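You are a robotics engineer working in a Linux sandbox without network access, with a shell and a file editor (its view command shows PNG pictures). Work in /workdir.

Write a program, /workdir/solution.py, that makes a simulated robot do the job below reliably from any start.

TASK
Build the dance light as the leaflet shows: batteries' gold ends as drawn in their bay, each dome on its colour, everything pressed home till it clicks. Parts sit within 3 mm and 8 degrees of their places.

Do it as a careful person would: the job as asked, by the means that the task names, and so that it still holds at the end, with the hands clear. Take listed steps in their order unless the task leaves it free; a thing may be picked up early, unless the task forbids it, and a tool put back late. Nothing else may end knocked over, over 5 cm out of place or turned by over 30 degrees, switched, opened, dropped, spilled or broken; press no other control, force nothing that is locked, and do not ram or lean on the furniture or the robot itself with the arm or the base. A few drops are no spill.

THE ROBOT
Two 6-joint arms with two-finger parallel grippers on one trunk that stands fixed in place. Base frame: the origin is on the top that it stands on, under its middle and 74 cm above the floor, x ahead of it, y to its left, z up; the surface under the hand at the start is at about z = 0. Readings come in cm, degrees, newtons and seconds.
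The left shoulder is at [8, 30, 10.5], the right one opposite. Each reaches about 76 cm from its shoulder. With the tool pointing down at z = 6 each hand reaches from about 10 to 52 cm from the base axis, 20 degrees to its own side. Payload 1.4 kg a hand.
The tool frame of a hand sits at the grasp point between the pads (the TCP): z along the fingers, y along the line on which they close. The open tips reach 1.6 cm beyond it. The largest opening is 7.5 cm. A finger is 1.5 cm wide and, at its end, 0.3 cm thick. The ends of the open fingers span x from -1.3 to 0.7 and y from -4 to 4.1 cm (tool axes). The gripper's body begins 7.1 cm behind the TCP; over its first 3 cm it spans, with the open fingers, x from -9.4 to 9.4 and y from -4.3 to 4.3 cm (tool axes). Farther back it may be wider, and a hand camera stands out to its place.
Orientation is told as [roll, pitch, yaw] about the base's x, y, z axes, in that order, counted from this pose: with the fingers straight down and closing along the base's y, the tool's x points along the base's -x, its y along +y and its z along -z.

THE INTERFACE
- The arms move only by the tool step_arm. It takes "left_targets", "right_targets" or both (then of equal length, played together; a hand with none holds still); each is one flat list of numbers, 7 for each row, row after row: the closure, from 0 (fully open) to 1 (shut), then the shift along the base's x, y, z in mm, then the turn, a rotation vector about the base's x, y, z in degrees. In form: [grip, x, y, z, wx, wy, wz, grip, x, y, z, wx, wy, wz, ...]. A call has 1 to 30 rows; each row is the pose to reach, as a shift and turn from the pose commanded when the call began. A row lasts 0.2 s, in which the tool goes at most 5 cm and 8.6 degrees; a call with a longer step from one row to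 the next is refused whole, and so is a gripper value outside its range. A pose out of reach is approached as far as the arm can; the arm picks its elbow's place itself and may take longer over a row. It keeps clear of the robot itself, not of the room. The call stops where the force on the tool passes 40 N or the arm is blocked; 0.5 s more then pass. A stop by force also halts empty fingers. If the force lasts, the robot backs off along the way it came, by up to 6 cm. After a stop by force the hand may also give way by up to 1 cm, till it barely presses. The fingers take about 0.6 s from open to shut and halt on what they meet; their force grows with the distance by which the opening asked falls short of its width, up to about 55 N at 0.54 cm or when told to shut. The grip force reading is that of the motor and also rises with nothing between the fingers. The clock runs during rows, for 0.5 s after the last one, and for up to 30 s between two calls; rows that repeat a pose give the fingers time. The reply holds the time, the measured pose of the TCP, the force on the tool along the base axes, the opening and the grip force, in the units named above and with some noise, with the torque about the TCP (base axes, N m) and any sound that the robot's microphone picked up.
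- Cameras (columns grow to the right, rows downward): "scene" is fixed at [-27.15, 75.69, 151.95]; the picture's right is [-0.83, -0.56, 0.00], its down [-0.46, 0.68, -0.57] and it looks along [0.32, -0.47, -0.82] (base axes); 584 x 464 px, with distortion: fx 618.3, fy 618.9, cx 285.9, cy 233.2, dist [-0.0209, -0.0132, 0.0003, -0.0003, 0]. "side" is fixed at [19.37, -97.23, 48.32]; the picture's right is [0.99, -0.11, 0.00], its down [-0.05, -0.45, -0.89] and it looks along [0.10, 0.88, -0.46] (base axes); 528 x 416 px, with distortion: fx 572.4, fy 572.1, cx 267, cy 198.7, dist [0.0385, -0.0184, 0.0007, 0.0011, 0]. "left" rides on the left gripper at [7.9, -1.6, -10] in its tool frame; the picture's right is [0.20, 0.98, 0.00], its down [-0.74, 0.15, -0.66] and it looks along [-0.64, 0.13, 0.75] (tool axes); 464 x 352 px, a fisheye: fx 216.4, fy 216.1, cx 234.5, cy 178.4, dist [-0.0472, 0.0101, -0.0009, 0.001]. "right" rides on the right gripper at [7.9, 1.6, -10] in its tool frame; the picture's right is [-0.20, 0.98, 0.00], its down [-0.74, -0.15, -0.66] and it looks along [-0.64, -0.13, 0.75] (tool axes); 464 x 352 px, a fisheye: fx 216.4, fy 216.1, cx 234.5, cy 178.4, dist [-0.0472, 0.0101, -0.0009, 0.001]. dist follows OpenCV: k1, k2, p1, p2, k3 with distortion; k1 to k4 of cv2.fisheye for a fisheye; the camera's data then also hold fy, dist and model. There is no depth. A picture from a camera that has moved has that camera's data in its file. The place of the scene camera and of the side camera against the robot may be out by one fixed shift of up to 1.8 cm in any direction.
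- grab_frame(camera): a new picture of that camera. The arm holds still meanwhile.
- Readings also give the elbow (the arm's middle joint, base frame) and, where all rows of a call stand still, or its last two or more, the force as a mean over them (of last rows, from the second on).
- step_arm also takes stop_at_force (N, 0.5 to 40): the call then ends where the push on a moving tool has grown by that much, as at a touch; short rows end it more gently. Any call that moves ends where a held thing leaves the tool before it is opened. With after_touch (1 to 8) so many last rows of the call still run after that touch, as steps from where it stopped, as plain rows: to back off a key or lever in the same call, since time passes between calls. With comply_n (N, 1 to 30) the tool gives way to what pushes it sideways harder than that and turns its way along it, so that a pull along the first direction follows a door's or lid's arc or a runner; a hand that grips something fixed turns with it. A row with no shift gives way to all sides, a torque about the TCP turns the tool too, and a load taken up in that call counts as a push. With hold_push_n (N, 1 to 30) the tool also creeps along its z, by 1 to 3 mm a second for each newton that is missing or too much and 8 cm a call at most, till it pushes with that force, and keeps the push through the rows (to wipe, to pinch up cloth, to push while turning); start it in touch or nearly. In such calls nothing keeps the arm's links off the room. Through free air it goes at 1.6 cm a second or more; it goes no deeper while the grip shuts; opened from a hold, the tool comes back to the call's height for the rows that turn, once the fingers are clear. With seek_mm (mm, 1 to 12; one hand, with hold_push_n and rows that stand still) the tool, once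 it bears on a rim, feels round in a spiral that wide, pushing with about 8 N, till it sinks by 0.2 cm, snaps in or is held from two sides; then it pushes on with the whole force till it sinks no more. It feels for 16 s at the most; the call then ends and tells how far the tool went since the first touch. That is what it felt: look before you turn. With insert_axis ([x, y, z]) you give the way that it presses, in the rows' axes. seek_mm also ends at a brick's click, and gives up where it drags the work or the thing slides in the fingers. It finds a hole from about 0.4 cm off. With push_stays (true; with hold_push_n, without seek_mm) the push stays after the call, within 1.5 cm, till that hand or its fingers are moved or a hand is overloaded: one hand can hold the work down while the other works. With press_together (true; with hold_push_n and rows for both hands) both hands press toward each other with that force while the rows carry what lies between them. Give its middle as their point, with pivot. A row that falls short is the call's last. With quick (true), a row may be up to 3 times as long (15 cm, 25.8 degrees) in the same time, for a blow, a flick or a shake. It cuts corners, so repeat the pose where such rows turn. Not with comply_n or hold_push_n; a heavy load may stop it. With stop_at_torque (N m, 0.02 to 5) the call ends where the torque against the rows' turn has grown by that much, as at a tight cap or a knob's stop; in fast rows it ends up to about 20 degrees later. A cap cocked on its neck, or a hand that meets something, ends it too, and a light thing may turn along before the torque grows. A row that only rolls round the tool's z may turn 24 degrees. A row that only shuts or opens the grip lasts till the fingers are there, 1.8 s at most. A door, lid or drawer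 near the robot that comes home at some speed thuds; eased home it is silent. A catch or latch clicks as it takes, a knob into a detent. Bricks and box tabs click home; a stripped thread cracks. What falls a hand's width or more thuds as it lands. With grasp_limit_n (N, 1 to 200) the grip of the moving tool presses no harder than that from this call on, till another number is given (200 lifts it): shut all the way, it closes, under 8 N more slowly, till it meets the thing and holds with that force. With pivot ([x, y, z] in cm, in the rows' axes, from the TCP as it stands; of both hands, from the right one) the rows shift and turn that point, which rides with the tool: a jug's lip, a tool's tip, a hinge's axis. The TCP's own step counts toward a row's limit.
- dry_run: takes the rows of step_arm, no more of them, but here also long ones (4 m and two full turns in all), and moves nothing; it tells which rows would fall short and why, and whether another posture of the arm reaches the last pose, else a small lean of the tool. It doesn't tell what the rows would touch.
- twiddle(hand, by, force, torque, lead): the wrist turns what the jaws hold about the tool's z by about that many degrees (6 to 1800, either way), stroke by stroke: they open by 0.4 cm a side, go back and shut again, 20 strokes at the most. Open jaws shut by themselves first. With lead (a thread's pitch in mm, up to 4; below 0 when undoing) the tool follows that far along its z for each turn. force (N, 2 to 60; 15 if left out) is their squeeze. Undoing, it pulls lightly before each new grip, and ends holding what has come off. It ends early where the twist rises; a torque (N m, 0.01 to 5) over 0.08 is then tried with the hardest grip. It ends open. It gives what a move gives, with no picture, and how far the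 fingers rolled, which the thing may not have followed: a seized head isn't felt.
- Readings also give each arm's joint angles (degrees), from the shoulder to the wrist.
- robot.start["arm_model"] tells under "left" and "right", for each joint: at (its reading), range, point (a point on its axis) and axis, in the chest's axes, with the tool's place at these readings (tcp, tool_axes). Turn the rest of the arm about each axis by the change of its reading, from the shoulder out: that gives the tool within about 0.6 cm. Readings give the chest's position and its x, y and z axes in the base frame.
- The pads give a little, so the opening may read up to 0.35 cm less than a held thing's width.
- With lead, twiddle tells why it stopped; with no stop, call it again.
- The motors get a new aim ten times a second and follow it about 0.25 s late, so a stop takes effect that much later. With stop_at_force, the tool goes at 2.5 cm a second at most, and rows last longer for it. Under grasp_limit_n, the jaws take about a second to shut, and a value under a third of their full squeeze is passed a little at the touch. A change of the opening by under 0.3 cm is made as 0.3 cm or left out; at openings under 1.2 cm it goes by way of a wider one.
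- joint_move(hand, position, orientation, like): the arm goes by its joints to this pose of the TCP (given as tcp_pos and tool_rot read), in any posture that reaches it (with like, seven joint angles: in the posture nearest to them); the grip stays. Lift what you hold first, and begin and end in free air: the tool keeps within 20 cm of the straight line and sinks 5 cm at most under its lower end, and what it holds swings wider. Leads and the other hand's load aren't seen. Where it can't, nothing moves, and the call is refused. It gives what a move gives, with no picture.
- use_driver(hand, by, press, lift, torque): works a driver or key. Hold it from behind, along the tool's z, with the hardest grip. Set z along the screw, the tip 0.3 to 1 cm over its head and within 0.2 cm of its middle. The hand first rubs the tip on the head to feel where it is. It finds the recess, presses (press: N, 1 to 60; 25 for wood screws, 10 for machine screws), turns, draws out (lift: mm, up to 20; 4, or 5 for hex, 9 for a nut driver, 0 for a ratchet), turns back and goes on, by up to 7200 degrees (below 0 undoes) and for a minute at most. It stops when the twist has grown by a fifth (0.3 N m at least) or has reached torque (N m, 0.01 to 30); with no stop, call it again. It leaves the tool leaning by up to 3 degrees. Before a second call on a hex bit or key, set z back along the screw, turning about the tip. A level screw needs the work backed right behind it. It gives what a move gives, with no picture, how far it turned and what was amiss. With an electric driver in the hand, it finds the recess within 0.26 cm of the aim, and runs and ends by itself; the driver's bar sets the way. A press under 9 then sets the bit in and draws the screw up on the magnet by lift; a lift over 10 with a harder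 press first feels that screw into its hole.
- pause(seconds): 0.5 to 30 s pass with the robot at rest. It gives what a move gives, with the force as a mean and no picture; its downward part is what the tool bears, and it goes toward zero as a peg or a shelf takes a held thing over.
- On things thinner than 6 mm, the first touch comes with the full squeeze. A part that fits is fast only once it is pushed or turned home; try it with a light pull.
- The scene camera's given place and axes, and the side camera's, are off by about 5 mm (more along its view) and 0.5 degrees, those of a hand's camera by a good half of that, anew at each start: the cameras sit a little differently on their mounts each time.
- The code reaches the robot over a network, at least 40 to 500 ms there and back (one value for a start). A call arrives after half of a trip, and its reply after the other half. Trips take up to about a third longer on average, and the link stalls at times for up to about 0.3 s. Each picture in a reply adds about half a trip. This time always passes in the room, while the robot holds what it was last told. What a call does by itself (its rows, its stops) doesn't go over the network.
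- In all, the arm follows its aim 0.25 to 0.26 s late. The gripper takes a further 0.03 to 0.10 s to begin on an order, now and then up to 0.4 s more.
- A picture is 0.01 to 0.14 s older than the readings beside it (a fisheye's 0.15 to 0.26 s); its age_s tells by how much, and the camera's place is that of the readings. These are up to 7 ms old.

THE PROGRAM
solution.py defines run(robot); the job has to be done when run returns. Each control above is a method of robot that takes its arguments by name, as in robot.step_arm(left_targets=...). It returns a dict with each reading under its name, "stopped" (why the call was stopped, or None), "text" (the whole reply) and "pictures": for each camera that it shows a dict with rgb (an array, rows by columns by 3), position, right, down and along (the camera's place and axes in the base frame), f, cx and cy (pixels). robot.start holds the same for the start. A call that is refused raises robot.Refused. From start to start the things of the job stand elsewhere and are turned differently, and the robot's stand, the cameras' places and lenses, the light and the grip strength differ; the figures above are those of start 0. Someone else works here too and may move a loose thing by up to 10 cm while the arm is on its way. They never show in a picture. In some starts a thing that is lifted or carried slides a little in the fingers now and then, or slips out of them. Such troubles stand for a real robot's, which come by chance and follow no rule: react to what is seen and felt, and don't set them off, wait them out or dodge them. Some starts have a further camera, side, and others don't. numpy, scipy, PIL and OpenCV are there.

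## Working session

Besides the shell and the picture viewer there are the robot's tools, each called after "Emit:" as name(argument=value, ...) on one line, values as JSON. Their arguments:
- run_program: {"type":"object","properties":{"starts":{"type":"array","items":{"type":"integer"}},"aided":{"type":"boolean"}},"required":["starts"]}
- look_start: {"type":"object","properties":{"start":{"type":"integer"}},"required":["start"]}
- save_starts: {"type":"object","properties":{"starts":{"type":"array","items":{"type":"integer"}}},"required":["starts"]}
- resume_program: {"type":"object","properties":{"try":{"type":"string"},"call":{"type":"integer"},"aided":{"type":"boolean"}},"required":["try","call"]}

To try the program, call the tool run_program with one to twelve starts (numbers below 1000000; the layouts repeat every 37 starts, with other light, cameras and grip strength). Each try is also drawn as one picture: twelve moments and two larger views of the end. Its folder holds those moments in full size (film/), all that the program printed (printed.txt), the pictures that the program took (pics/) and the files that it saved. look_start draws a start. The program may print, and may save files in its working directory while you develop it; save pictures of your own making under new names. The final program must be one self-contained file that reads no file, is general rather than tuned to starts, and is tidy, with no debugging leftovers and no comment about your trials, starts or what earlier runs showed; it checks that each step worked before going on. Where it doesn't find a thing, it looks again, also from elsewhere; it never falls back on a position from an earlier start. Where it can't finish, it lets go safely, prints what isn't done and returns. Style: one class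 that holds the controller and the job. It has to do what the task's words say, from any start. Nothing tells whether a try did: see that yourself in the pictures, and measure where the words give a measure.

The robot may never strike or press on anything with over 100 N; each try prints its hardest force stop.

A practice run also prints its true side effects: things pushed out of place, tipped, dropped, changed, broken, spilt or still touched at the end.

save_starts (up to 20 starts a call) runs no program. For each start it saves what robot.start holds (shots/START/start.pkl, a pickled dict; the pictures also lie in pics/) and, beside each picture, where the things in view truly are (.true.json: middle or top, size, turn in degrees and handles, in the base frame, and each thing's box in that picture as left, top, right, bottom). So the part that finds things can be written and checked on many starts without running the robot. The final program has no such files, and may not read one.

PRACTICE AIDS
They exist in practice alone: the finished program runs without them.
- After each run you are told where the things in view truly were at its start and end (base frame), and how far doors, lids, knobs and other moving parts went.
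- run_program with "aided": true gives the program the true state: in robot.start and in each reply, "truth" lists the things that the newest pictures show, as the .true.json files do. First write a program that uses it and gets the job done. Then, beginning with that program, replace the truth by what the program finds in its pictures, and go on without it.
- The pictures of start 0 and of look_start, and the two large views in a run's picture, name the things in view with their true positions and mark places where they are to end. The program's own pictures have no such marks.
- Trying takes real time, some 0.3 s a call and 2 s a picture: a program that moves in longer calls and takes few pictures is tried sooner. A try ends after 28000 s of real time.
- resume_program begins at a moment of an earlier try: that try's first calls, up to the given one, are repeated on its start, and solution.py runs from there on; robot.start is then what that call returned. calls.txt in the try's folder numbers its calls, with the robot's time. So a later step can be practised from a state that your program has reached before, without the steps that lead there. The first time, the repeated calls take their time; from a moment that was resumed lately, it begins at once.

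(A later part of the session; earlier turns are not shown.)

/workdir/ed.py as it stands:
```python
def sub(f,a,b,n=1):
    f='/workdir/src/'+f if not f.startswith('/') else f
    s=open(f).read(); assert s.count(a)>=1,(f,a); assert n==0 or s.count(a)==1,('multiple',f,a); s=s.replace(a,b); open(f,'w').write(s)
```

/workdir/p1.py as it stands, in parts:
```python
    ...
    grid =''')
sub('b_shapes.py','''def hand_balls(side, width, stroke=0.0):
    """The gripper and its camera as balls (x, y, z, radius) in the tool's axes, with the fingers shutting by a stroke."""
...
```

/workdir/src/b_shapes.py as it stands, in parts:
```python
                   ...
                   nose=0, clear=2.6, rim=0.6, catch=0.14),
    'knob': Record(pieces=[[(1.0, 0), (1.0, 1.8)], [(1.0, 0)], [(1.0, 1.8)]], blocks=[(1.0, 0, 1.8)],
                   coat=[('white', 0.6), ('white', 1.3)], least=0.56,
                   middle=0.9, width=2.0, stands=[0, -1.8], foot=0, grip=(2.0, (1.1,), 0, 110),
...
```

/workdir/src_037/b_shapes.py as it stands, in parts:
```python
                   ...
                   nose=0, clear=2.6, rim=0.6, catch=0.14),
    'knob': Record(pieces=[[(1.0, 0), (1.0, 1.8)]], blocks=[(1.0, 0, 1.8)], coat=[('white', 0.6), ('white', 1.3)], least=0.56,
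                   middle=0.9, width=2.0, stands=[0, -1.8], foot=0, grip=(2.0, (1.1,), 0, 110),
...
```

```bash
cd /workdir && cp src_037/d_partvision.py src/d_partvision.py && python3 - <<'E'
from ed import sub
sub('b_shapes.py', """Record(pieces=[[(1.0, 0), (1.0, 1.8)], [(1.0, 0)], [(1.0, 1.8)]], blocks=[(1.0, 0, 1.8)],
                   coat=[('white', 0.6), ('white', 1.3)], least=0.56,""", """Record(pieces=[[(1.0, 0), (1.0, 1.8)]], blocks=[(1.0, 0, 1.8)], coat=[('white', 0.6), ('white', 1.3)], least=0.56,""")
E
cat src/k_control.py
```

```text
# ---------------------------------------------------------------- the controller and the job

HOVER = 2.5  # how high over a part the hand begins to move straight
RELEASE_GAP = 0.7  # how much wider than a part the fingers are opened to let it go
GRIP_FORCE, NIP_FORCE = 45, 20
FLEX = 0.016  # how far the hand seems to sink for each newton that it presses with
SQUEEZE, MOST_SQUEEZE = 0.25, 1.0  # how far the fingers may have to push their way in, as a rule and at need
RELAY_COST, GOOD_ENOUGH = 2.5, 6.5  # what putting a part down on its way costs, and the score at which no plan needs that
ATTEMPTS, PATIENCE = 14, 12000  # how often a step is tried, and for how many seconds the job
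# The way of the cover's low corner: how far it is from its place, its height, the share of the tilt, and the yaw.
HOOKING = np.array([(0.3, 0.9, 1, 0), (0.3, 0.45, 1, 0), (0.3, 0.2, 1, 0), (0.3, 0, 1, 0), (0.3, 0, 1, 0), (0, 0, 1, 0),
                    (-0.25, 0, 1, 0), (-0.5, 0, 1, 0), (-0.5, 0, 1, 1.5), (-0.5, 0, 0.8, -1.5), (-0.5, 0, 0.6, 1.5),
                    (-0.5, 0, 0.4, -1.5), (-0.5, 0, 0.2, 0.8), (-0.5, 0, 0, -0.8), (-0.5, 0, 0, 1.5), (-0.5, 0, 0, 0),
                    (-0.5, 0, 0, -1.5), (-0.25, 0, 0, 0), (0, 0, 0, 0), (0, 0, 0, 0)])
# Till the room has been seen, the hands stay high and no farther ahead than they are at the start.
UNSEEN_ROOM = Record(solids=[box(shift(63, 0, 15), (15, 70, 15)), box(shift(30, 0, 4), (25, 70, 5))])


def leaflet():
    """The stages of the job in their order, each with its steps; how the batteries lie is left to be seen."""
    def stage(kind, seats, colours=(None,) * 6):
        return [Record(kind=kind, colour=colour, seat=seat, built=True, attempts=0) for seat, colour in zip(seats, colours)]
    return [stage('battery', [None, None]), stage('cover', [shift(BAY[0], 0, 3.6)]), stage('bulb', shift(SOCKETS + 0.65 * Z)),
            stage('dome', shift(SOCKETS), HUES), stage('knob', [shift(SHAFT)]), stage('spindle', [shift(HUB + 1.2 * Z)]),
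            stage('ball', [shift(HUB + 10.55 * Z)])]


def is_covered(part, parts):
    """Whether a part that is built in has another built in over it."""
    lid = {'battery': 'cover', 'bulb': 'dome'}.get(part.kind)
    return any(other.built and other.kind == lid and norm((other.seat - part.seat)[:2, 3]) < 3 for other in parts)


def is_parked(arm):
    return np.abs(arm.q - PARKED).max() < 5


def roominess(gap):
    """What a gap between the hand and the things round it is worth."""
    return 6 * np.minimum(gap, 0.4) + np.minimum(gap, 1.5) + 20 * np.minimum(gap - 0.05, 0)


class Setback(Exception):
    """A step did not work out and has to be begun again."""


class NoWay(Setback):
    """The arm cannot get to where it is wanted."""


class DanceLight:

    def __init__(self, robot):
        self.robot = robot
        self.arms = [Record(name=name, side=side, errors=slice(first, first + 17), grip=0.0, held=None,
                            greys=np.ones((1, 3)), play=FRICTION.copy(), slack=np.zeros(6), motors=None)
                     for name, side, first in (('left', 1, 0), ('right', -1, 17))]
        self.room, self.wood, self.parts = UNSEEN_ROOM, [], []
        self.read(robot.start)
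        for arm in self.arms:
            arm.command = arm.motors.copy()
            picture = robot.start['pictures'].get(arm.name) or self.grab(arm.name)
            arm.seat = invert(links(arm.side, arm.motors)[6]) @ camera_pose(picture)
        self.state = np.zeros(37)  # the errors of both arms, then x, y and yaw of the base
        self.state[34] = 30
        self.covariance = np.diag(np.r_[ARM_SPREAD, ARM_SPREAD, 5, 5, 20] ** 2)
        self.mistakes = []  # the parts that a closer look did not bear out
        self.failures = []  # the poses of the tool at which taking or pressing a part went wrong
        self.squeeze = SQUEEZE
        self.stages, self.surveys = leaflet(), 0
        self.random = np.random.default_rng(0)

    # ---- readings

    def read(self, reply):
        self.reply = reply
        for arm in self.arms:
            pose = shift(reply[arm.name + '_tcp_pos'])
            pose[:3, :3] = Rotation.from_euler('xyz', reply[arm.name + '_tool_rot'], degrees=True).as_matrix()
            motors = solve_joints(arm.side, pose @ DOWN)
            told = np.delete(reply[arm.name + '_joint angles'], 2)
            if not np.all(np.abs(motors - told) < 0.5):
                motors = told
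            if arm.motors is not None:
                arm.slack = np.clip(arm.slack + motors - arm.motors, -BACKLASH, BACKLASH)
            arm.motors, arm.q = motors, motors - arm.slack
            arm.width = reply[arm.name + '_gripper_width']
            arm.force = np.array(reply[arm.name + '_ft_force'])
        self.listen(reply)

    def listen(self, reply):
        """Keeps track of which parts are fast: a snap is a part going home, a pop is one coming loose."""
        def how_far(part):
            return min(norm(middle_of(part.kind, self.place_of(part)) - self.tool(arm)[:3, 3]) for arm in self.arms)
        for sound in re.findall('snap|pop', reply.get('heard') or ''):
            held = [arm.held for arm in self.arms if arm.held]
            built = sorted((part for part in self.parts if part.built and not is_covered(part, self.parts)), key=how_far)
            for part in [part for part in held + built if part.fast == (sound == 'pop')][:1]:
                part.fast = sound == 'snap'
                self.note(sound, part.kind, part.colour)

    def grab(self, camera):
        reply = self.robot.grab_frame(camera=camera)
        self.listen(reply)
        return reply['pictures'][camera]

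    def other(self, arm):
        return self.arms[arm is self.arms[0]]

    def tool(self, arm, q=None):
        return true_tool(arm.side, self.state[arm.errors], arm.q if q is None else q)

    def postures(self, arm, tool):
        return readings_for(arm.side, self.state[arm.errors], tool)

    def camera_seat(self, arm):
        return arm.seat @ twist(self.state[arm.errors][11:])

    @property
    def kit(self):
        return kit_pose(self.state[34:])

    def look(self, arm):
        """A picture from the hand's camera, with the hand itself marked as hiding the room."""
        self.read(self.robot.pause(seconds=0.5))  # a picture shows the past, so the arm has to have been at rest
        view = make_view(self.grab(arm.name))
        view.tool = self.tool(arm)
        view.pose = view.tool @ self.camera_seat(arm)
        arm.lens = mask_hand(view, arm.width)
        arm.greys = np.vstack([arm.greys, table_greys(arm.lens)])[:1500]
        arm.lens.cast = np.median(arm.greys, 0).astype(np.float32)
        return arm.lens

    # ---- moving

    def send(self, arm, commands, **options):
        """Plays joint commands as rows of the tool's pose; False if the arm was stopped."""
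        commands = np.clip(commands, *(LIMITS + [1.5, -1.5]).T)
        poses = links(arm.side, np.vstack([arm.command, commands]))[6]
        rows = np.c_[np.full(len(commands), arm.grip), 10 * (poses[1:, :3, 3] - poses[0, :3, 3]),
                     untwist(poses[1:] @ invert(poses[0]))[:, 3:]]
        self.read(self.robot.step_arm(**{arm.name + '_targets': rows.ravel().tolist()}, **options))
        arm.command = arm.motors.copy() if self.reply['stopped'] else commands[-1]
        if 'out of reach' in self.reply['text']:
            self.anchor(arm, arm.motors)
            raise NoWay('the %s arm fell short' % arm.name)
        return not self.reply['stopped']

    def anchor(self, arm, q):
        """Makes sure of what the arm is commanded, by a move by joints to a posture that it all but has."""
        tool, arm.command = links(arm.side, q)[6], q.copy()
        self.read(self.robot.joint_move(hand=arm.name, position=tool[:3, 3].tolist(), like=np.insert(q, 2, 0).tolist(),
                                        orientation=Rotation.from_matrix((tool @ DOWN)[:3, :3]).as_euler('xyz', True).tolist()))

    def drive(self, arm, corners, pace=4.5):
        """Plays joint commands along straight stretches, no more than pace cm a row."""
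        fine = np.vstack([arm.command, corners])
        fine = np.vstack([np.linspace(a, b, 2 + int(np.abs(b - a).max()))[1:] for a, b in zip(fine, fine[1:])])
        poses = links(arm.side, np.vstack([arm.command, fine]))[6]
        turns = norm(untwist(poses[1:] @ invert(poses[:-1]))[:, 3:])
        effort = np.cumsum(np.maximum(norm(np.diff(poses[:, :3, 3], axis=0)) / pace, turns / 8.2) + 1e-6)
        marks = np.linspace(0, effort[-1], 2 + int(effort[-1]))[1:]
        commands = np.stack([np.interp(marks, np.r_[0, effort], np.r_[a, b]) for a, b in zip(arm.command, fine.T)], 1)
        calls = int(np.ceil(max(len(commands) / 20, turns.sum() / 95)))
        return all(self.send(arm, chunk) for chunk in np.array_split(commands, calls))

    def lead(self, arm, path):
        """Commands that run ahead of a path of postures by what friction and backlash hold the joints back."""
        commands, at, ahead, play = [], arm.q, arm.command - arm.q, arm.play + BACKLASH
        for q in path:
            moving, way = np.abs(q - at) > 0.03, np.sign(q - at)
            needed = play * np.interp(np.abs(q - at), (0.1, 0.8), (0.7, 1))
            ahead = np.where(moving, way * np.clip(way * ahead, needed, play + 0.3), np.clip(ahead, -play - 0.3, play + 0.3))
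            at = np.where(moving, q, at)
            commands.append(at + ahead)
        return np.array(commands)

    def follow(self, arm, path, pace=4.5):
        if not self.drive(arm, self.lead(arm, path), pace):
            raise Setback('the %s arm was stopped: %s' % (arm.name, self.reply['stopped']))

    def solids(self, ignore=None):
        """All that stands on the table."""
        loose = [part for part in self.parts if part is not ignore and all(part is not arm.held for arm in self.arms)]
        return (self.room.solids + self.wood + kit_solids(self.kit)
                + [solid for part in loose for solid in part_solids(part.kind, self.place_of(part))])

    def own_gap(self, arm, q, balls, now=False):
        """How far the hand and the forearm are from the robot itself: now, or once the other arm has made way."""
        other, frames = self.other(arm), links(arm.side, q)
        solids = ROBOT_FEET + arm_solids(other.side, other.q if now or other.held else PARKED)
        return np.min([clearance(apply(frames[6], balls[:, :3]), balls[:, 3], solids), clearance(*arm_balls(arm.side, q), [TRUNK]),
                       clearance(apply(invert(frames[1]) @ frames[6], balls[:, :3]), balls[:, 3], [UPPER_ARM_SOLID])], 0)

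    def gap(self, arm, q, balls=None, ignore=None, sag=0.0, now=False):
        """How far the arm is from everything else at each posture; its hand is as it is now unless given as balls."""
        other = self.other(arm)
        if balls is None:
            load = apply(arm.held.grasp, skin(arm.held.kind, 8)) if arm.held else np.zeros((0, 3))
            balls = np.vstack([hand_balls(arm.side, arm.width), np.c_[load, np.zeros(len(load))]])
        middles, radii = arm_balls(arm.side, q + self.state[arm.errors][:6])
        points = np.concatenate([apply(self.tool(arm, q), balls[:, :3]), middles], 1) - sag * Z
        gaps = [clearance(points, np.r_[balls[:, 3], radii], self.solids(ignore) + [TABLE]), self.own_gap(arm, q, balls, now)]
        if now or other.held:
            gaps.append(clearance(middles, radii, arm_solids(other.side, other.q)))
        return np.min(gaps, 0)

    def route(self, arm, goal, berth=2.0):
        """The corners of a way to a posture that gives everything a wide berth, or else a narrower one."""
        def is_clear(a, b):
            path = np.linspace(a, b, 3 + int(np.abs(b - a).max() / 2))
            away = np.abs(path[:, None] - [arm.q, goal]).max(2)
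            return np.all(self.gap(arm, path, now=True) > np.minimum((ends - 0.25 + 0.06 * away).min(1), berth))

        def ways_out(q):
            tool = self.tool(arm, q)
            lifted = [shift(0, 0, rise) @ tool @ shift(0, 0, -back) for rise, back in ((4, 0), (2, 5), (10, 0), (6, 9))]
            folded = [q + share * (PARKED - q) * [0, 1, 1, 0, 0, 0] for share in (0.3, 0.6, 1)]
            return [[q]] + [[q, via] for via in list(self.postures(arm, np.array(lifted))) + folded
                            if joint_margin(via) > 0 and is_clear(q, via)]

        def length(way):
            return (20 + np.abs(np.diff(way, axis=0)).max(1)).sum()
        ends = self.gap(arm, np.array([arm.q, goal]), now=True)
        if is_clear(arm.q, goal):
            return [goal]
        trees = ways_out(arm.q), ways_out(goal)
        pairs = [(first, last) for first in trees[0] for last in trees[1]]
        for _ in range(200):
            for first, last in sorted(pairs, key=lambda pair: length(pair[0] + pair[1][::-1])):
                if is_clear(first[-1], last[-1]):
                    way, corners = first + last[::-1], []
                    while len(way) > 1:
                        way = way[next((k for k in range(len(way) - 1, 1, -1) if is_clear(way[0], way[k])), 1):]
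                        corners.append(way[0])
                    return corners
            target = self.random.uniform([-70, -40, 40, -30, 40, -110], [90, 50, 140, 85, 140, 110])
            nearest = [min(tree, key=lambda way: norm(way[-1] - target)) for tree in trees]
            steps = [way[-1] + (target - way[-1]) * min(1, 35 / norm(target - way[-1])) for way in nearest]
            pairs = []
            for k, (way, step) in enumerate(zip(nearest, steps)):
                if is_clear(way[-1], step):
                    trees[k].append(way + [step])
                    pair = [trees[k][-1], min(trees[1 - k], key=lambda other: norm(other[-1] - step))]
                    pairs.append(pair[::1 - 2 * k])
        if berth > 1:
            return self.route(arm, goal, 0.8)
        raise NoWay('no clear way for the %s arm' % arm.name)

    def travel(self, arm, goal):
        other = self.other(arm)
        if np.isnan(goal).any():
            raise NoWay('the %s arm is too short' % arm.name)
        if goal is not PARKED and not other.held and not is_parked(other):
            self.park(other)
        for corner in self.route(arm, goal):
            self.follow(arm, [corner], 3.0 if arm.held else 4.5)

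    def park(self, arm):
        self.travel(arm, PARKED)
        self.anchor(arm, PARKED)

    def line(self, arm, tool):
        """The postures that lead the tool along a straight line."""
        start = self.tool(arm)
        count = 2 + int(norm(tool[:3, 3] - start[:3, 3]))
        path = self.postures(arm, between(start, tool, np.linspace(0, 1, count)[1:]))
        if np.isnan(path).any():
            raise Setback('out of reach')
        return np.clip(path, *LIMITS.T)

    def glide(self, arm, tool, pace=1.0):
        self.follow(arm, self.line(arm, tool), pace)

    def settle(self, arm, tool, point, tolerance, most):
        """Nudges the joints till a point in the tool's axes rests where it would at the pose."""
        for _ in range(most):
            if norm((apply(self.tool(arm), point) - apply(tool, point)) / tolerance) < 1:
                break
            self.glide(arm, tool, 0.15)

    def press(self, arm, tool, point, force, way=()):
        """Aims the tool at a pose and winds the soft joints up so far that it bears down on the point with the force."""
        q = self.line(arm, tool)[-1]
        wound = wind_up(arm.side, q, point, force)
        wound *= min(1, MOST_WIND_UP / (np.abs(wound).max() + 1e-9))
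        last = q + np.clip(10 * wound, -1, 1) * (arm.play + BACKLASH) + wound
        self.drive(arm, list(self.lead(arm, way)) + [last], 0.2 + force / 25 if force else 0.8)

    def set_grip(self, arm, width, **options):
        arm.grip = float(np.clip(1 - width / OPENING, 0, 1))
        self.send(arm, np.tile(arm.command, (2, 1)), **options)

    # ---- looking

    def viewpoints(self, arm, target, reach, steepest=35, count=1500, gap=2.5):
        """Postures from which the camera sees the target clear of the fingers, at most so far from straight down."""
        random = self.random
        slant, azimuth = steepest * np.sqrt(random.uniform(0, 1, count)), random.uniform(-180, 180, count)
        sight = turn(2, azimuth) @ turn(1, 180 - slant) @ turn(2, random.uniform(-180, 180, count))
        tools = (shift(target) @ sight @ shift(0, 0, -reach) @ turn(1, random.uniform(10, 24, count))
                 @ shift(-arm.seat[:3, 3]))
        q = self.postures(arm, tools)
        q = q[(joint_margin(q) > 5) & (q[:, 1] > -38)][:250]  # an arm that leans far back hangs otherwise in its gears
        return q[self.gap(arm, q) > gap] if len(q) else q

    def survey(self, arm, spots, reach=32, most=8):
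        """Takes pictures till each of the spots on the table has been seen twice from near and above."""
        targets = spots[self.random.integers(0, len(spots), 30)]
        choices = np.vstack([self.viewpoints(arm, target, reach, 40, 60) for target in targets])
        cameras = self.tool(arm, choices) @ self.camera_seat(arm)
        away = cameras[:, None, :3, 3] - spots
        worth = np.clip(2.2 - norm(away) / reach, 0, 1) * np.clip((60 - angle_between(away, Z)) / 25, 0, 1)
        worth *= is_free(arm.lens, project(moved(arm.lens, np.eye(4)), apply(invert(cameras), spots)))
        wanted, chosen = np.full(len(spots), 1.8), []
        while len(choices) and len(chosen) < most:
            gain = np.minimum(worth, wanted).dot(wanted)
            if gain.max() < 0.04 * len(spots):
                break
            chosen.append(choices[gain.argmax()])
            wanted = np.maximum(wanted - worth[gain.argmax()], 0)
            worth[norm(cameras[:, :3, 3] - cameras[gain.argmax(), :3, 3]) < 0.3 * reach] = 0
        return list(self.tour(arm, chosen))

    def tour(self, arm, postures):
        """Yields a picture from each of the postures that the arm can get to."""
        while postures:
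            postures.sort(key=lambda q: np.abs(q - arm.q).max())
            try:
                self.travel(arm, postures.pop(0))
            except NoWay:
                continue
            yield self.look(arm)

    def sight_kit(self, arm, view):
        """Learns from a picture of the base where it stands and how the arm is truly built.

        Gives the pose that the base has for this arm in this posture, or None if the picture does not show it.
        """
        domed = [part.colour for part in self.parts if part.kind == 'dome' and part.built]
        solids = kit_solids(np.eye(4))[4:]
        solids += [solid for part in self.parts if part.built for solid in part_solids(part.kind, part.seat)]
        if arm.held:
            solids += part_solids(arm.held.kind, invert(self.kit) @ view.tool @ arm.held.grasp)
        kit, matches = find_kit(view, domed)
        if kit is not None:
            fit = fit_discs(view, align_to_spots(view, kit, matches, domed), solids)
        else:
            kit, fit = self.kit, fit_discs(view, invert(self.kit) @ view.pose, solids)
        if not fit:
            return None
        camera, spread = fit

        def misfit(state):
            errors = state[arm.errors]
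            expected = invert(kit_pose(state[34:])) @ true_tool(arm.side, errors, arm.q) @ arm.seat @ twist(errors[11:])
            return untwist(shift(-HUB) @ expected @ invert(camera) @ shift(HUB))
        noise = spread + np.diag(ARM_NOISE ** 2)
        slope, miss = jacobian(misfit, self.state), misfit(self.state)
        if miss @ np.linalg.solve(slope @ self.covariance @ slope.T + noise, miss) > 40 or self.covariance[36, 36] > 99:
            self.forget_kit(5, 20)
            self.state[34:] = *apply(kit, HUB)[:2], heading(kit[:3, 0])
        state = self.state
        for _ in range(3):
            slope = jacobian(misfit, state)
            gain = self.covariance @ slope.T @ np.linalg.inv(slope @ self.covariance @ slope.T + noise)
            state = self.state - gain @ (misfit(state) + slope @ (self.state - state))
        self.state, self.covariance = state, self.covariance - gain @ slope @ self.covariance
        self.note('kit', arm.name, miss, misfit(state), state[34:], np.sqrt(np.diag(spread)))
        leeway = np.diag((3 * ARM_NOISE) ** 2)
        return self.kit @ about_hub(leeway @ np.linalg.solve(leeway + spread, misfit(state)))

    def forget_kit(self, shifted, turned):
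        """Allows for the base having been moved by about so much."""
        self.covariance[34:, 34:] += np.diag([shifted, shifted, turned]) ** 2

    def find_base(self, arm):
        """Looks for the base from above, first where it is thought to be and then round about."""
        hub = apply(self.kit, HUB)
        for target in np.vstack([hub, hub, hub + circle(12, 0, 5), [(25, y, TOP) for y in (0, 25, -25)]]):
            choices = self.viewpoints(arm, target, 26 if arm.held is None else 30)
            if len(choices):
                self.travel(arm, choices[np.abs(choices - arm.q).max(1).argmin()])
                if self.sight_kit(arm, self.look(arm)) is not None:
                    return
        raise Setback('the base is not to be seen')

    def calibrate(self, arm):
        """Looks at the base from postures that differ as much as may be."""
        self.find_base(arm)
        hub = apply(self.kit, HUB)
        choices = np.vstack([self.viewpoints(arm, hub, reach, 50) for reach in (15, 20, 25)])
        chosen = [arm.q]
        for _ in range(7):
            apart = norm((choices[:, None] - chosen) * [1, 1, 1, 1, 1, 0.7]).min(1)
            chosen.append(choices[apart.argmax()])
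        for view in self.tour(arm, chosen[1:]):
            self.sight_kit(arm, view)

    def take_stock(self):
        """Looks over the whole table to learn what stands where; every other time from nearer by."""
        self.surveys += 1
        reach = 32 if self.surveys % 2 else 27
        spots = np.stack(combinations(np.arange(10, 70, 3.0), np.arange(-63, 64, 3.0), [0]), 1)
        if self.room is not UNSEEN_ROOM:
            spots = spots[at_cells(self.room.open, spots) > 0.5]
        views = []
        for arm in self.arms:
            far = norm((spots - SHOULDER * [1, arm.side, 1])[:, :2])
            views += self.survey(arm, spots[(spots[:, 1] * arm.side > -3) & (far > 7) & (far < REACH)], reach, int(8200 / reach ** 2))
            self.find_base(arm)
        self.park(arm)
        for view in views:
            blank_out(view, apply(self.kit, KIT_SIZE * np.stack(combinations((-1, 0, 1), (-1, 0, 1), (0, 1)), 1)), 1)
        covered = room_round([box(self.kit, KIT_SIZE)], 1) < 0
        if self.room is UNSEEN_ROOM:
            self.room = map_room(views, covered) or UNSEEN_ROOM
            if self.room is UNSEEN_ROOM:
                raise Setback('the mats and the leaflet are not to be seen')
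        built, known = ([part for part in self.parts if part.built == state] for state in (True, False))
        guesses = find_parts(views, self.room, ~covered)
        if self.surveys > 1 and sum(part.fit > 0 for part in choose_parts(built, guesses)) + len(built) < sum(map(len, self.stages)):
            guesses += self.search_base(built, covered)
        for part in guesses:
            part.fit -= 0.15 * sum(norm((other.pose - part.pose)[:3, 3]) < 2 for other in alike(self.mistakes, part))
        for part in known:
            part.fit = min(part.fit - 0.1, -0.05)
        loose = choose_parts(built, guesses + known)
        self.parts, self.wood = built + loose, find_wood(views, self.room, loose)
        self.note('stock', [(part.kind, part.colour, round(part.fit, 2), middle_of(part.kind, part.pose)) for part in loose])

    def deck(self):
        """The blocks of the base on which a part may come to lie."""
        shut = any(part.built and part.kind == 'cover' for part in self.parts)
        return kit_solids(self.kit)[:4] + [box(self.kit, (*KIT_SIZE[:2], TOP if shut else BAY[2]))]

    def search_base(self, built, covered):
        """Guesses at loose parts on the base itself."""
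        spots = apply(self.kit, KIT_SIZE * np.stack(combinations(np.linspace(-1, 1, 7), np.linspace(-1, 1, 5), [1]), 1))
        arm = self.arms[int(self.kit[1, 3] < 0)]
        views = self.survey(arm, spots, 24, 4)
        self.park(arm)
        taken = [solid for part in built if part.kind != 'cover' for solid in part_solids(part.kind, self.place_of(part))]
        room = Record(floors=self.deck(), tall=self.room.tall, open=np.ones_like(covered))
        guesses = find_parts(views, room, covered & (room_round(taken + self.room.tall, TOP + 1.2) > 0.3)) if views else []
        for part in guesses:
            part.fit -= 0.1
        return guesses

    def note(self, *what):
        pass
```

```bash
cd /workdir && cat src/m_plan.py src/p_job.py; cat mk.py build.py dev.py
```

```text
    # ---- planning

    def place_of(self, part):
        for arm in self.arms:
            if arm.held is part:
                return self.tool(arm) @ part.grasp
        return self.kit @ part.seat if part.built else part.pose

    def rate(self, arm, part, tools, grip, goal=None):
        """How good each pose of the tool is for taking or leaving a part, or for pressing it home at a goal."""
        shape, tools = tools.shape[:-2], tools.reshape(-1, 4, 4)
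        score = np.full(len(tools), -np.inf)
        slant = angle_between(tools[:, :3, :3] @ arm.seat[:3, 3], Z)
        able = np.flatnonzero((tools[:, 2, 2] < 0.35) & (np.abs(tools[:, 2, 1]) < 0.55) & ((slant < 62) | (goal is None)))
        q = self.postures(arm, tools[able])
        able, q = able[joint_margin(q) > 2], q[joint_margin(q) > 2]
        margin = np.minimum(joint_margin(q), joint_margin(self.postures(arm, shift(0, 0, HOVER) @ tools[able])))
        if len(able):
            width = grip.opening if goal is None else min(grip.opening, grip.width + RELEASE_GAP)
            balls = hand_balls(arm.side, width, width - grip.width, 0.9).copy()
            if goal is not None:  # the part will not sit in the fingers quite as planned
                balls[:, 3] += 0.03 * np.clip(norm(balls[:, :3]) - 2, 0, 12)
            gap = self.gap(arm, q, balls, part, sag=0.15 * (goal is not None))
            ease = roominess(gap) + np.minimum(margin, 12) / 6 - 8 * np.abs(tools[able, 2, 1])
            ease += 3 * np.minimum(self.own_gap(arm, q, hand_balls(arm.side, width)) - 1.5, 0)
            ease -= np.maximum(65 - q[:, 2], 0) / (20 if goal is None else 7) + np.maximum(np.abs(q[:, 0]) - 85, 0) / 12
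            for failure in self.failures:
                ease -= 1.5 * np.exp(-(norm((tools[able] - failure)[:, :3].reshape(-1, 12) * np.tile([4, 4, 4, 0.6], 3))) ** 2 / 2)
            if goal is not None:
                wound = wind_up(arm.side, q, goal[:3, 3], 22)
                ease -= np.abs(wound).max(1) / 12 + np.maximum(np.abs(wound).max(1) - MOST_WIND_UP, 0) / 2
                ease -= np.maximum(slant[able] - 40, 0) / 8 + 20 * (joint_margin(q + wound) < 0)
                ease += 8 * np.minimum(self.own_gap(arm, q + wound, hand_balls(arm.side, width)), 0)
            score[able] = np.where((gap > -self.squeeze) & (margin > 1), ease, -np.inf)
        return score.reshape(shape)

    def options(self, arm, part, pose, holds, grip, home=False):
        """For each way to hold the part at a pose, the best pose of the tool and its score."""
        level = pose if part.kind == 'cover' else frame(pose[:3, 3], pose[:3, 2])
        tools = level @ spins(part.kind) @ holds[:, None]
        scores = self.rate(arm, part, tools, grip, pose if home else None)
        return tools[np.arange(len(holds)), scores.argmax(1)], scores.max(1)

    def ends(self, part, pose, arms, home=False, starts=None):
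        """The options of each arm and grip for one end of a part's way; only those that are usable at the other, if given."""
        def usable(holds, key):
            return holds if starts is None else np.where(starts[key][1][:, None, None] > starts[key][1].max() - 12, holds, np.nan)
        return {(arm.name, k): self.options(arm, part, pose, usable(grip.holds, (arm.name, k)), grip, home)
                for arm in arms for k, grip in enumerate(grips(part.kind)) if grip.firm or not home}

    def carry(self, part, starts, finishes):
        """The best way to carry a part in one grasp, from the options at both ends."""
        plans = []
        for name, k in sorted(starts.keys() & finishes.keys()):
            grip, (takes, taking), (leaves, leaving) = grips(part.kind)[k], starts[name, k], finishes[name, k]
            best = (taking + leaving + grip.merit).argmax()
            plans.append(Record(arm=self.arms[name == 'right'], grip=grip, height=grip.heights[best], rest=None,
                                take=takes[best], leave=leaves[best], taking=taking[best],
                                score=taking[best] + leaving[best] + grip.merit[best]))
        return max(plans, key=lambda plan: plan.score)

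    def free_spots(self, part):
        """Places with room all round on the table or a mat."""
        places = np.stack(combinations(np.arange(12, 48, 2.0), np.arange(-50, 51, 2.0)), 1)
        spots = np.c_[places, ground(self.room.floors, places)]
        size = 6.5 if part.kind in ('ball', 'cover', 'spindle') else 4.5
        around = spots[:, None] + np.vstack([circle(size, 0, 12), circle(size / 2, 0, 7), circle(0, 0, 1)])
        even = (ground(self.room.floors, around) == spots[:, 2:]) & (at_cells(mean_over(self.room.open, (9, 9)), around) > 0.7)
        return spots[even.all(1) & (clearance(around + 0.5 * Z, np.zeros(20), self.solids(part) + ROBOT_FEET) > 0.45)]

    def rests(self, part, homes, stride):
        """Poses in which to lay or stand a part, with how well it can be carried home from each; the best first."""
        kind, spots, rests = KINDS[part.kind], self.random.permutation(self.free_spots(part))[:50], []
        ways = [resting_poses(part.kind, 30)[len(kind.stands):]]
        ways += [shift(0, 0, kind.foot) @ turn(2, np.arange(0, 180, 30))] if kind.foot is not None else []
        for resting in ways if len(spots) else ():
            poses = (shift(spots)[:, None] @ resting).reshape(-1, 4, 4)
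            worth = np.full(len(poses), -np.inf)
            for (name, k), (_, leaving) in homes.items():
                arm, grip = self.arms[name == 'right'], grips(part.kind)[k]
                holds, balls = turn(2, [0, 180]) @ grip.holds[:, None], hand_balls(arm.side, grip.opening)
                over_table = (apply(resting[0] @ holds, balls[:, :3])[..., 2] - balls[:, 3]).min(2).max(1)
                hope = leaving + grip.merit + roominess(over_table)
                order = np.argsort(-hope)
                usable = order[np.sort(np.unique(grip.leans[order], return_index=True)[1])][:10]
                scores = self.rate(arm, part, poses[:, None, None] @ holds[usable], grip).max(2)
                worth = np.maximum(worth, (scores + (leaving + grip.merit)[usable]).max(1))
            order = np.argsort(-worth)[:np.isfinite(worth).sum()]
            rests += [(worth[k], poses[k]) for k in np.r_[order[:4], order[4:40:4], order[40::stride]]]
        return sorted(rests, key=lambda rest: -rest[0])

    def plan(self, part, arms):
        """How to carry a part home, or else to a rest from where that is easier."""
        starts, homes = self.ends(part, part.pose, arms), self.ends(part, self.kit @ part.seat, self.arms, True)
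        best = self.carry(part, starts, homes)
        if part.kind == 'bulb' and 0.14 < abs(part.pose[2, 2]) < 0.97:  # it is too small for its tilt to be seen well
            best.score -= 5
        ideal = max((leaving + grips(part.kind)[k].merit).max() for (_, k), (_, leaving) in homes.items())
        if best.score < min(ideal + 4 - RELAY_COST, GOOD_ENOUGH):
            for worth, pose in self.rests(part, homes, 40):
                if worth - RELAY_COST > best.score + 0.3:
                    plan = self.carry(part, starts, self.ends(part, pose, arms, starts=starts))
                    if np.isfinite(plan.score):
                        plan.rest, plan.score = pose, min(plan.score + 1 - min(plan.taking, 0), worth) - RELAY_COST
                        best = max(best, plan, key=lambda plan: plan.score)
        if not np.isfinite(best.score):
            best.arm = min(arms, key=lambda arm: -arm.side * part.pose[1, 3])
        return best

    def easiest(self, steps):
        """Of the steps that may come next and the loose parts for them, a pair that is easy now but may not stay so."""
        def worth(pair):
            step, part = pair
            now, last = (max(self.carry(part, starts[id(part)], options[id(step)]).score, -9) for options in (homes, crowded))
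            return now + 0.8 * (now - last) - 3 * step.attempts
        pairs = [(step, part) for step in steps for part in alike(self.parts, step) if not part.built]
        if not pairs:
            raise Setback('no %s is to be found' % steps[0].kind)
        if len(pairs) == 1:
            return pairs[0]
        starts = {id(part): part for _, part in pairs}
        starts = {key: self.ends(part, part.pose, self.arms) for key, part in starts.items()}
        homes = {id(step): self.ends(step, self.kit @ step.seat, self.arms, True) for step in steps}
        self.parts, parts = self.parts + steps, self.parts
        crowded = {id(step): self.ends(step, self.kit @ step.seat, self.arms, True) for step in steps}
        self.parts = parts
        return max(pairs, key=worth)
    # ---- the job

    def get_ready(self):
        for arm in self.arms:
            self.follow(arm, [PARKED])
        for arm in self.arms:
            self.calibrate(arm)

    def battery_seats(self):
        """The poses of the batteries, as they are drawn on the floor of their bay."""
        arm, sides = self.arms[int(apply(self.kit, BAY)[1] < 0)], np.zeros(2)
        for reach in (22, 25, 28) * 2:
            for view in self.tour(arm, list(self.viewpoints(arm, apply(self.kit, BAY), reach, 25, 3000)[:1])):
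                if self.sight_kit(arm, view) is not None:
                    sides += [gold_side(view, self.kit, seat) for seat in BATTERY_SEATS]
            self.note('gold', sides)
            if np.abs(sides).min() > 0.2:
                return [frame([BAY[0], seat, 2.1], side * Y) for seat, side in zip(BATTERY_SEATS, sides)]
        raise Setback('the drawing in the battery bay cannot be made out')

    def recover(self):
        """Frees the hands after a setback and takes the arms out of the way."""
        for arm in self.arms:
            if arm.held and arm.held.fast:
                self.let_go(arm, built=True)
            if arm.held:
                self.set_grip(arm, 0)
                if self.is_held(arm):
                    self.put_aside(arm)
                else:
                    self.parts = [part for part in self.parts if part is not arm.held]
                    self.let_go(arm)
        for arm in sorted(self.arms, key=lambda arm: -np.abs(arm.q - PARKED).max()):
            self.park(arm)

    def persist(self, action):
        """Tries an action till it has worked."""
        for attempt in range(ATTEMPTS):
            try:
                if attempt:
                    self.recover()
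                return action()
            except Exception as setback:  # also a refused call, or a picture that makes no sense
                print('Setback: %s' % setback)
        raise Setback('gave up')

    def steps_left(self):
        """For each stage that is not complete, the steps that are still to do."""
        stages = [[step for step in steps if not any(part.fast and part.seat is step.seat for part in self.parts)]
                  for steps in self.stages]
        return [steps for steps in stages if steps]

    def do_one(self):
        """Does one of the steps that may come next."""
        if self.unfastened():
            return self.fasten(self.unfastened()[0])
        for steps in self.steps_left()[:1]:
            if len([part for part in self.parts if part.kind == steps[0].kind and not part.built]) < len(steps):
                self.take_stock()
            step, part = self.easiest(steps)
            self.note('=====', step.kind, step.colour, step.seat[:3, 3], part.pose[:3, 3])
            step.attempts, part.seat = step.attempts + 1, step.seat
            self.build_in(part)

    def prepare(self):
        self.persist(self.get_ready)
        self.persist(self.take_stock)
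        for step, seat in zip(self.stages[0], self.persist(self.battery_seats)):
            step.seat = seat

    def build(self):
        """Does the steps of the leaflet in their order; within a stage the order is free."""
        try:
            self.prepare()
            while self.steps_left() and self.reply['time'] < PATIENCE:
                self.persist(self.do_one)
        except Setback:
            pass
        self.stand_clear()
        left = [' '.join(filter(None, (step.colour, step.kind))) for steps in self.steps_left() for step in steps]
        print('Not done: ' + ', '.join(left) if left else 'The dance light is built.')

    def stand_clear(self):
        """Ends with empty hands, away from the work."""
        try:
            self.persist(self.recover)
        except Setback:
            for arm in self.arms:
                self.set_grip(arm, OPENING)


def run(robot):
    DanceLight(robot).build()
"""solution.py = core + dev harness, self-contained. usage: mk.py [only kinds comma] """
import sys,re
exec(open('/workdir/build.py').read())
core=open('/workdir/core.py').read(); dev=open('/workdir/dev.py').read()
dev=dev[dev.index('np.set_printoptions'):dev.index('def stream')].replace('core.print=s.say',"globals()['print']=s.say")
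dev=re.sub(r'(?<![\w.\'])print\(','builtins.print(',dev)
extra=sys.argv[1] if len(sys.argv)>1 else 'pass'
open('/workdir/solution.py','w').write(core[:core.index('def run(robot)')]+'import builtins,pickle,time,traceback\n'+dev+f'def run(robot):\n    d=Dev(robot); {extra}\n    d.build()\n')
import glob
open('/workdir/core.py','w').write('\n\n'.join(open(f).read().rstrip('\n')+'\n' for f in sorted(glob.glob('/workdir/src/*.py'))).replace('\n\n\n    # ----','\n\n    # ----'))
"""development harness: logs all calls, prints notes"""
import sys, pickle, time, traceback
sys.path.insert(0,'/workdir')
import core
from core import *
np.set_printoptions(precision=2,suppress=True,linewidth=200)
class Spy:
    def __init__(s,r):
        s._r=r; s.start=r.start; s.Refused=r.Refused; s.n=0; s.truth=r.start.get('truth'); s.f=open('calls.pkl','wb')
    def __getattr__(s,name):
        def call(**k):
            o=getattr(s._r,name)(**k); s.n+=1
            if o.get('truth'): s.truth=o['truth']
            pickle.dump((s.n,name,k,{a:b for a,b in o.items() if a!='pictures'}),s.f); s.f.flush()
            return o
        return call
class Dev(DanceLight):
    def __init__(s,robot):
        core.print=s.say; cv2.setNumThreads(1)
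        s.vf=open('views.pkl','wb'); s.nv=0; s.tag=''; s.t0=time.time()
        super().__init__(Spy(robot))
    def note(s,*w):
        if not hasattr(s,'lf'): s.lf=open('log.txt','w')
        if w[0]=='kit':
            if abs(w[2][:3]).max()<.25 and s.robot.n>45: return
            w=(w[0],w[1],w[2],w[4])
        if w[0]=='stock': w=('stock',' '.join(f'{c or k}:{f}@{p[0]:.0f},{p[1]:.0f}' for k,c,f,p in w[1]))
        print(f"[{s.robot.n} {s.reply['time']:.0f}s]",*[(round(float(x),2) if isinstance(x,(float,np.floating)) else x) for x in w],flush=True,file=s.lf)
    def say(s,t):
        s.note(t); s.said=getattr(s,'said',0)+1
        if s.said<5 or not t.startswith('Setback'): print(f'[{s.robot.n}]',t[:110])
    def look(s,arm):
        v=super().look(arm); v.n=s.nv; s.nv+=1
        pickle.dump(dict(vars(v),arm=arm.name,q=arm.q,seat=arm.seat,width=arm.width,tag=s.tag,call=s.robot.n,state=s.state.copy(),truth=s.robot.truth,
            held=arm.held and dict(vars(arm.held))),s.vf); s.vf.flush()
        return v
    only=None; resume=None
    def prepare(s):
        if s.resume:
            run,n=s.resume; import glob
            vars(s).update(pickle.load(open(glob.glob(f'/workdir/runs/{run}*')[0]+f'/snap{n}.pkl','rb'))); s.read(s.robot.start)
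            for a in s.arms: vars(a).setdefault('greys',np.ones((1,3)))
        else: super().prepare()
    limit=4200
    def steps_left(s):
        L=super().steps_left()
        return [st for st in L if not s.only or st[0].kind in s.only]
    def persist(s,action):
        def guarded():
            if s.reply['time']>s.limit and action!=s.recover: s.note('DEV LIMIT'); raise Setback('dev limit')
            try: return action()
            except Setback: raise
            except Exception: s.note('TRACE',traceback.format_exc()); raise
        return super().persist(guarded)
    def do_one(s):
        pickle.dump({k:v for k,v in vars(s).items() if k not in('robot','lf','vf','reply','t0','nv')}|{'arms':[Record(**{**vars(a),'lens':Record(**{k:v for k,v in vars(a.lens).items() if k not in('looks','edges')})}) for a in s.arms]},open(f'snap{s.robot.n}.pkl','wb'))
        super().do_one()
    def show(s,arm,*w):
        o=s.reply; T=s.tool(arm)
        s.note(*w,arm.name[0],'p',T[:3,3],'F',arm.force,'T',np.array(o[arm.name+'_torque']),'w',arm.width,o[arm.name+'_grip_force'],'cmd-q',arm.command-arm.motors,o['stopped'] or '')
    def save_state(s):
        pickle.dump((s.state,s.covariance,[(a.seat,a.slack,a.command,a.play,a.grip) for a in s.arms],s.robot.n),open('state.pkl','wb'))
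    def load_state(s,run):
        s.state,s.covariance,A,n=pickle.load(open(f'/workdir/runs/{run}/state.pkl','rb'))
        for a,x in zip(s.arms,A): a.seat,a.slack,a.command,a.play,a.grip=x; a.q=a.motors-a.slack
def stream(path):
    out=[]
    with open(path,'rb') as f:
        while True:
            try: out.append(pickle.load(f))
            except (EOFError,pickle.UnpicklingError): return out
def views(run):
    import glob
    return [Record(**{'plain':True,'cast':np.ones(3,np.float32),**d}) for d in stream(sorted(glob.glob(f"/workdir/runs/{run}*"))[0]+'/views.pkl')]
def calls(run):
    import glob
    return stream(sorted(glob.glob(f"/workdir/runs/{run}*"))[0]+'/calls.pkl')
def startup(d,gauge=True):
    for a in d.arms: d.follow(a,[PARKED])
    d.state[34:]=30,3,0
    if gauge:
        b=[t for t in d.robot.truth if 'base' in t['name']][0]
        K=shift(*b['centre'][:2],0)@turn(2,b['yaw']); d.state[34:]=*apply(K,HUB)[:2],b['yaw']; d.covariance[34:,34:]=np.diag([.03,.03,.3])**2
    d.room=[box(shift(63,5,15),(15,60,15)),box(shift(30,3,4),(25,55,5))]
    for a in d.arms:
        Q=d.viewpoints(a,[30,3,4],30); d.travel(a,Q[np.abs(Q-a.q).max(1).argmin()])
        d.sight_kit(a,d.look(a)); d.calibrate(a); d.travel(a,PARKED)
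def room0(d,dx=0,dy=0):
    d.ground=lambda p: np.where((abs(p[...,0]-35.75-dx)<14.75)&((abs(p[...,1]-19.5-dy)<10.5)|(abs(p[...,1]+33.5-dy)<10.5)),.8,0.)
    d.room=[box(shift(35.75+dx,19.5+dy,.4),(14.75,10.5,.4)),box(shift(35.75+dx,-33.5+dy,.4),(14.75,10.5,.4)),
            box(shift(53+dx,-3+dy,0)@turn(1,25)@shift(3,0,15),(3.5,21,16)),box(shift(48+dx,52+dy,5.5),(17,14,6)),box(shift(80+dx,0,20),(4,80,30))]
def closeup(d,a,P,reach,slant,n=1,tag='',gap=1.5):
    """n views at about that slant, spread in azimuth"""
    Q=np.vstack([d.viewpoints(a,P,reach,slant+8,4000,gap) for k in range(3)])
    C=(d.tool(a,Q)@a.seat)[:,:3,3]-P; s=angle_between(C,Z); k=s>slant-8; Q=Q[k]; C=C[k]
    if not len(Q): d.note('no view',tag); return
    ch=[np.abs(Q-a.q).max(1).argmin()]
    while len(ch)<n: ch.append(angle_between(C[:,None],C[ch]).min(1).argmax())
    for i in ch:
        d.tag=tag; d.travel(a,Q[i]); d.look(a)
def face(v,P,half=2.5,k=50,up=Z):
    """perspective view centred on P, plane through P square to the ray, k px/cm"""
    P=np.asarray(P,float); r=unit(P-v.pose[:3,3]); u=unit(up-r*(up@r)); x=np.cross(r,u)
    hx,hy=(half,half) if np.isscalar(half) else half
    a,b=np.meshgrid(np.arange(-hx,hx,1/k),np.arange(hy,-hy,-1/k))
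    return cv2.remap(v.rgb,project(v,P+a[...,None]*x+b[...,None]*u).astype(np.float32),None,cv2.INTER_CUBIC)
def plane(v,T,hx,hy,k=50):
    """picture on the x-y plane of pose T"""
    a,b=np.meshgrid(np.arange(-hx,hx,1/k),np.arange(hy,-hy,-1/k))
    return cv2.remap(v.rgb,project(v,T[:3,3]+a[...,None]*T[:3,0]+b[...,None]*T[:3,1]).astype(np.float32),None,cv2.INTER_CUBIC)
def ticks(im,k=50,g=1.0):
    im=(255*(im/255.)**g).astype(np.uint8); h,w=im.shape[:2]
    for i in range(-20,21):
        for j in range(-20,21):
            x,y=w//2+int(i*k),h//2+int(j*k)
            if 0<=x<w and 0<=y<h: cv2.circle(im,(x,y),2 if i==j==0 else 1,(255,0,255),-1)
    return im
def truth_parts(d,T=None):
    """parts from the truth (start 0 has the three unlisted ones added)"""
    T=T or json.load(open('/workdir/shots/0/pics/000_scene.true.json'))['things']; P=[]
    for t in T:
        n=t['name']; c=np.array(t['centre'],float); y=t['yaw']
        if 'base' in n: continue
        kind='cover' if 'cover' in n else 'battery' if 'battery' in n else 'bulb' if 'bulb' in n else 'dome' if 'dome' in n else 'knob' if 'wheel' in n else n
        if kind=='battery': pose=frame(c,turn(2,y)[:3,1])
        elif kind=='cover': pose=shift(c-[0,0,.9])@turn(2,y)
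        else: pose=frame(c,Z if t['tilt']<45 else turn(2,y)[:3,0])@shift(0,0,{'bulb':-.9,'dome':-1.7,'knob':-.9}[kind])
        P.append(Record(kind=kind,colour=n.split()[0] if kind=='dome' else None,pose=pose,built=False,seat=None,grasp=None))
    for kind,c in (('knob',(35.75,-44.1,.8)),('spindle',(38.1,-34.12,2.0)),('ball',(44.57,-29.1,5.3))):
        P.append(Record(kind=kind,colour=None,pose=shift(c),built=False,seat=None,grasp=None))
    return P
def overlay(v,parts,k=3):
    im=cv2.resize(v.rgb,None,fx=k,fy=k,interpolation=cv2.INTER_CUBIC)
    for kind,pose in parts:
        for u in project(v,apply(pose,skin(kind,24))): cv2.circle(im,tuple(int(x) for x in np.round((u+.5)*k-.5)),1,(255,0,255),-1)
    return im
import json
```

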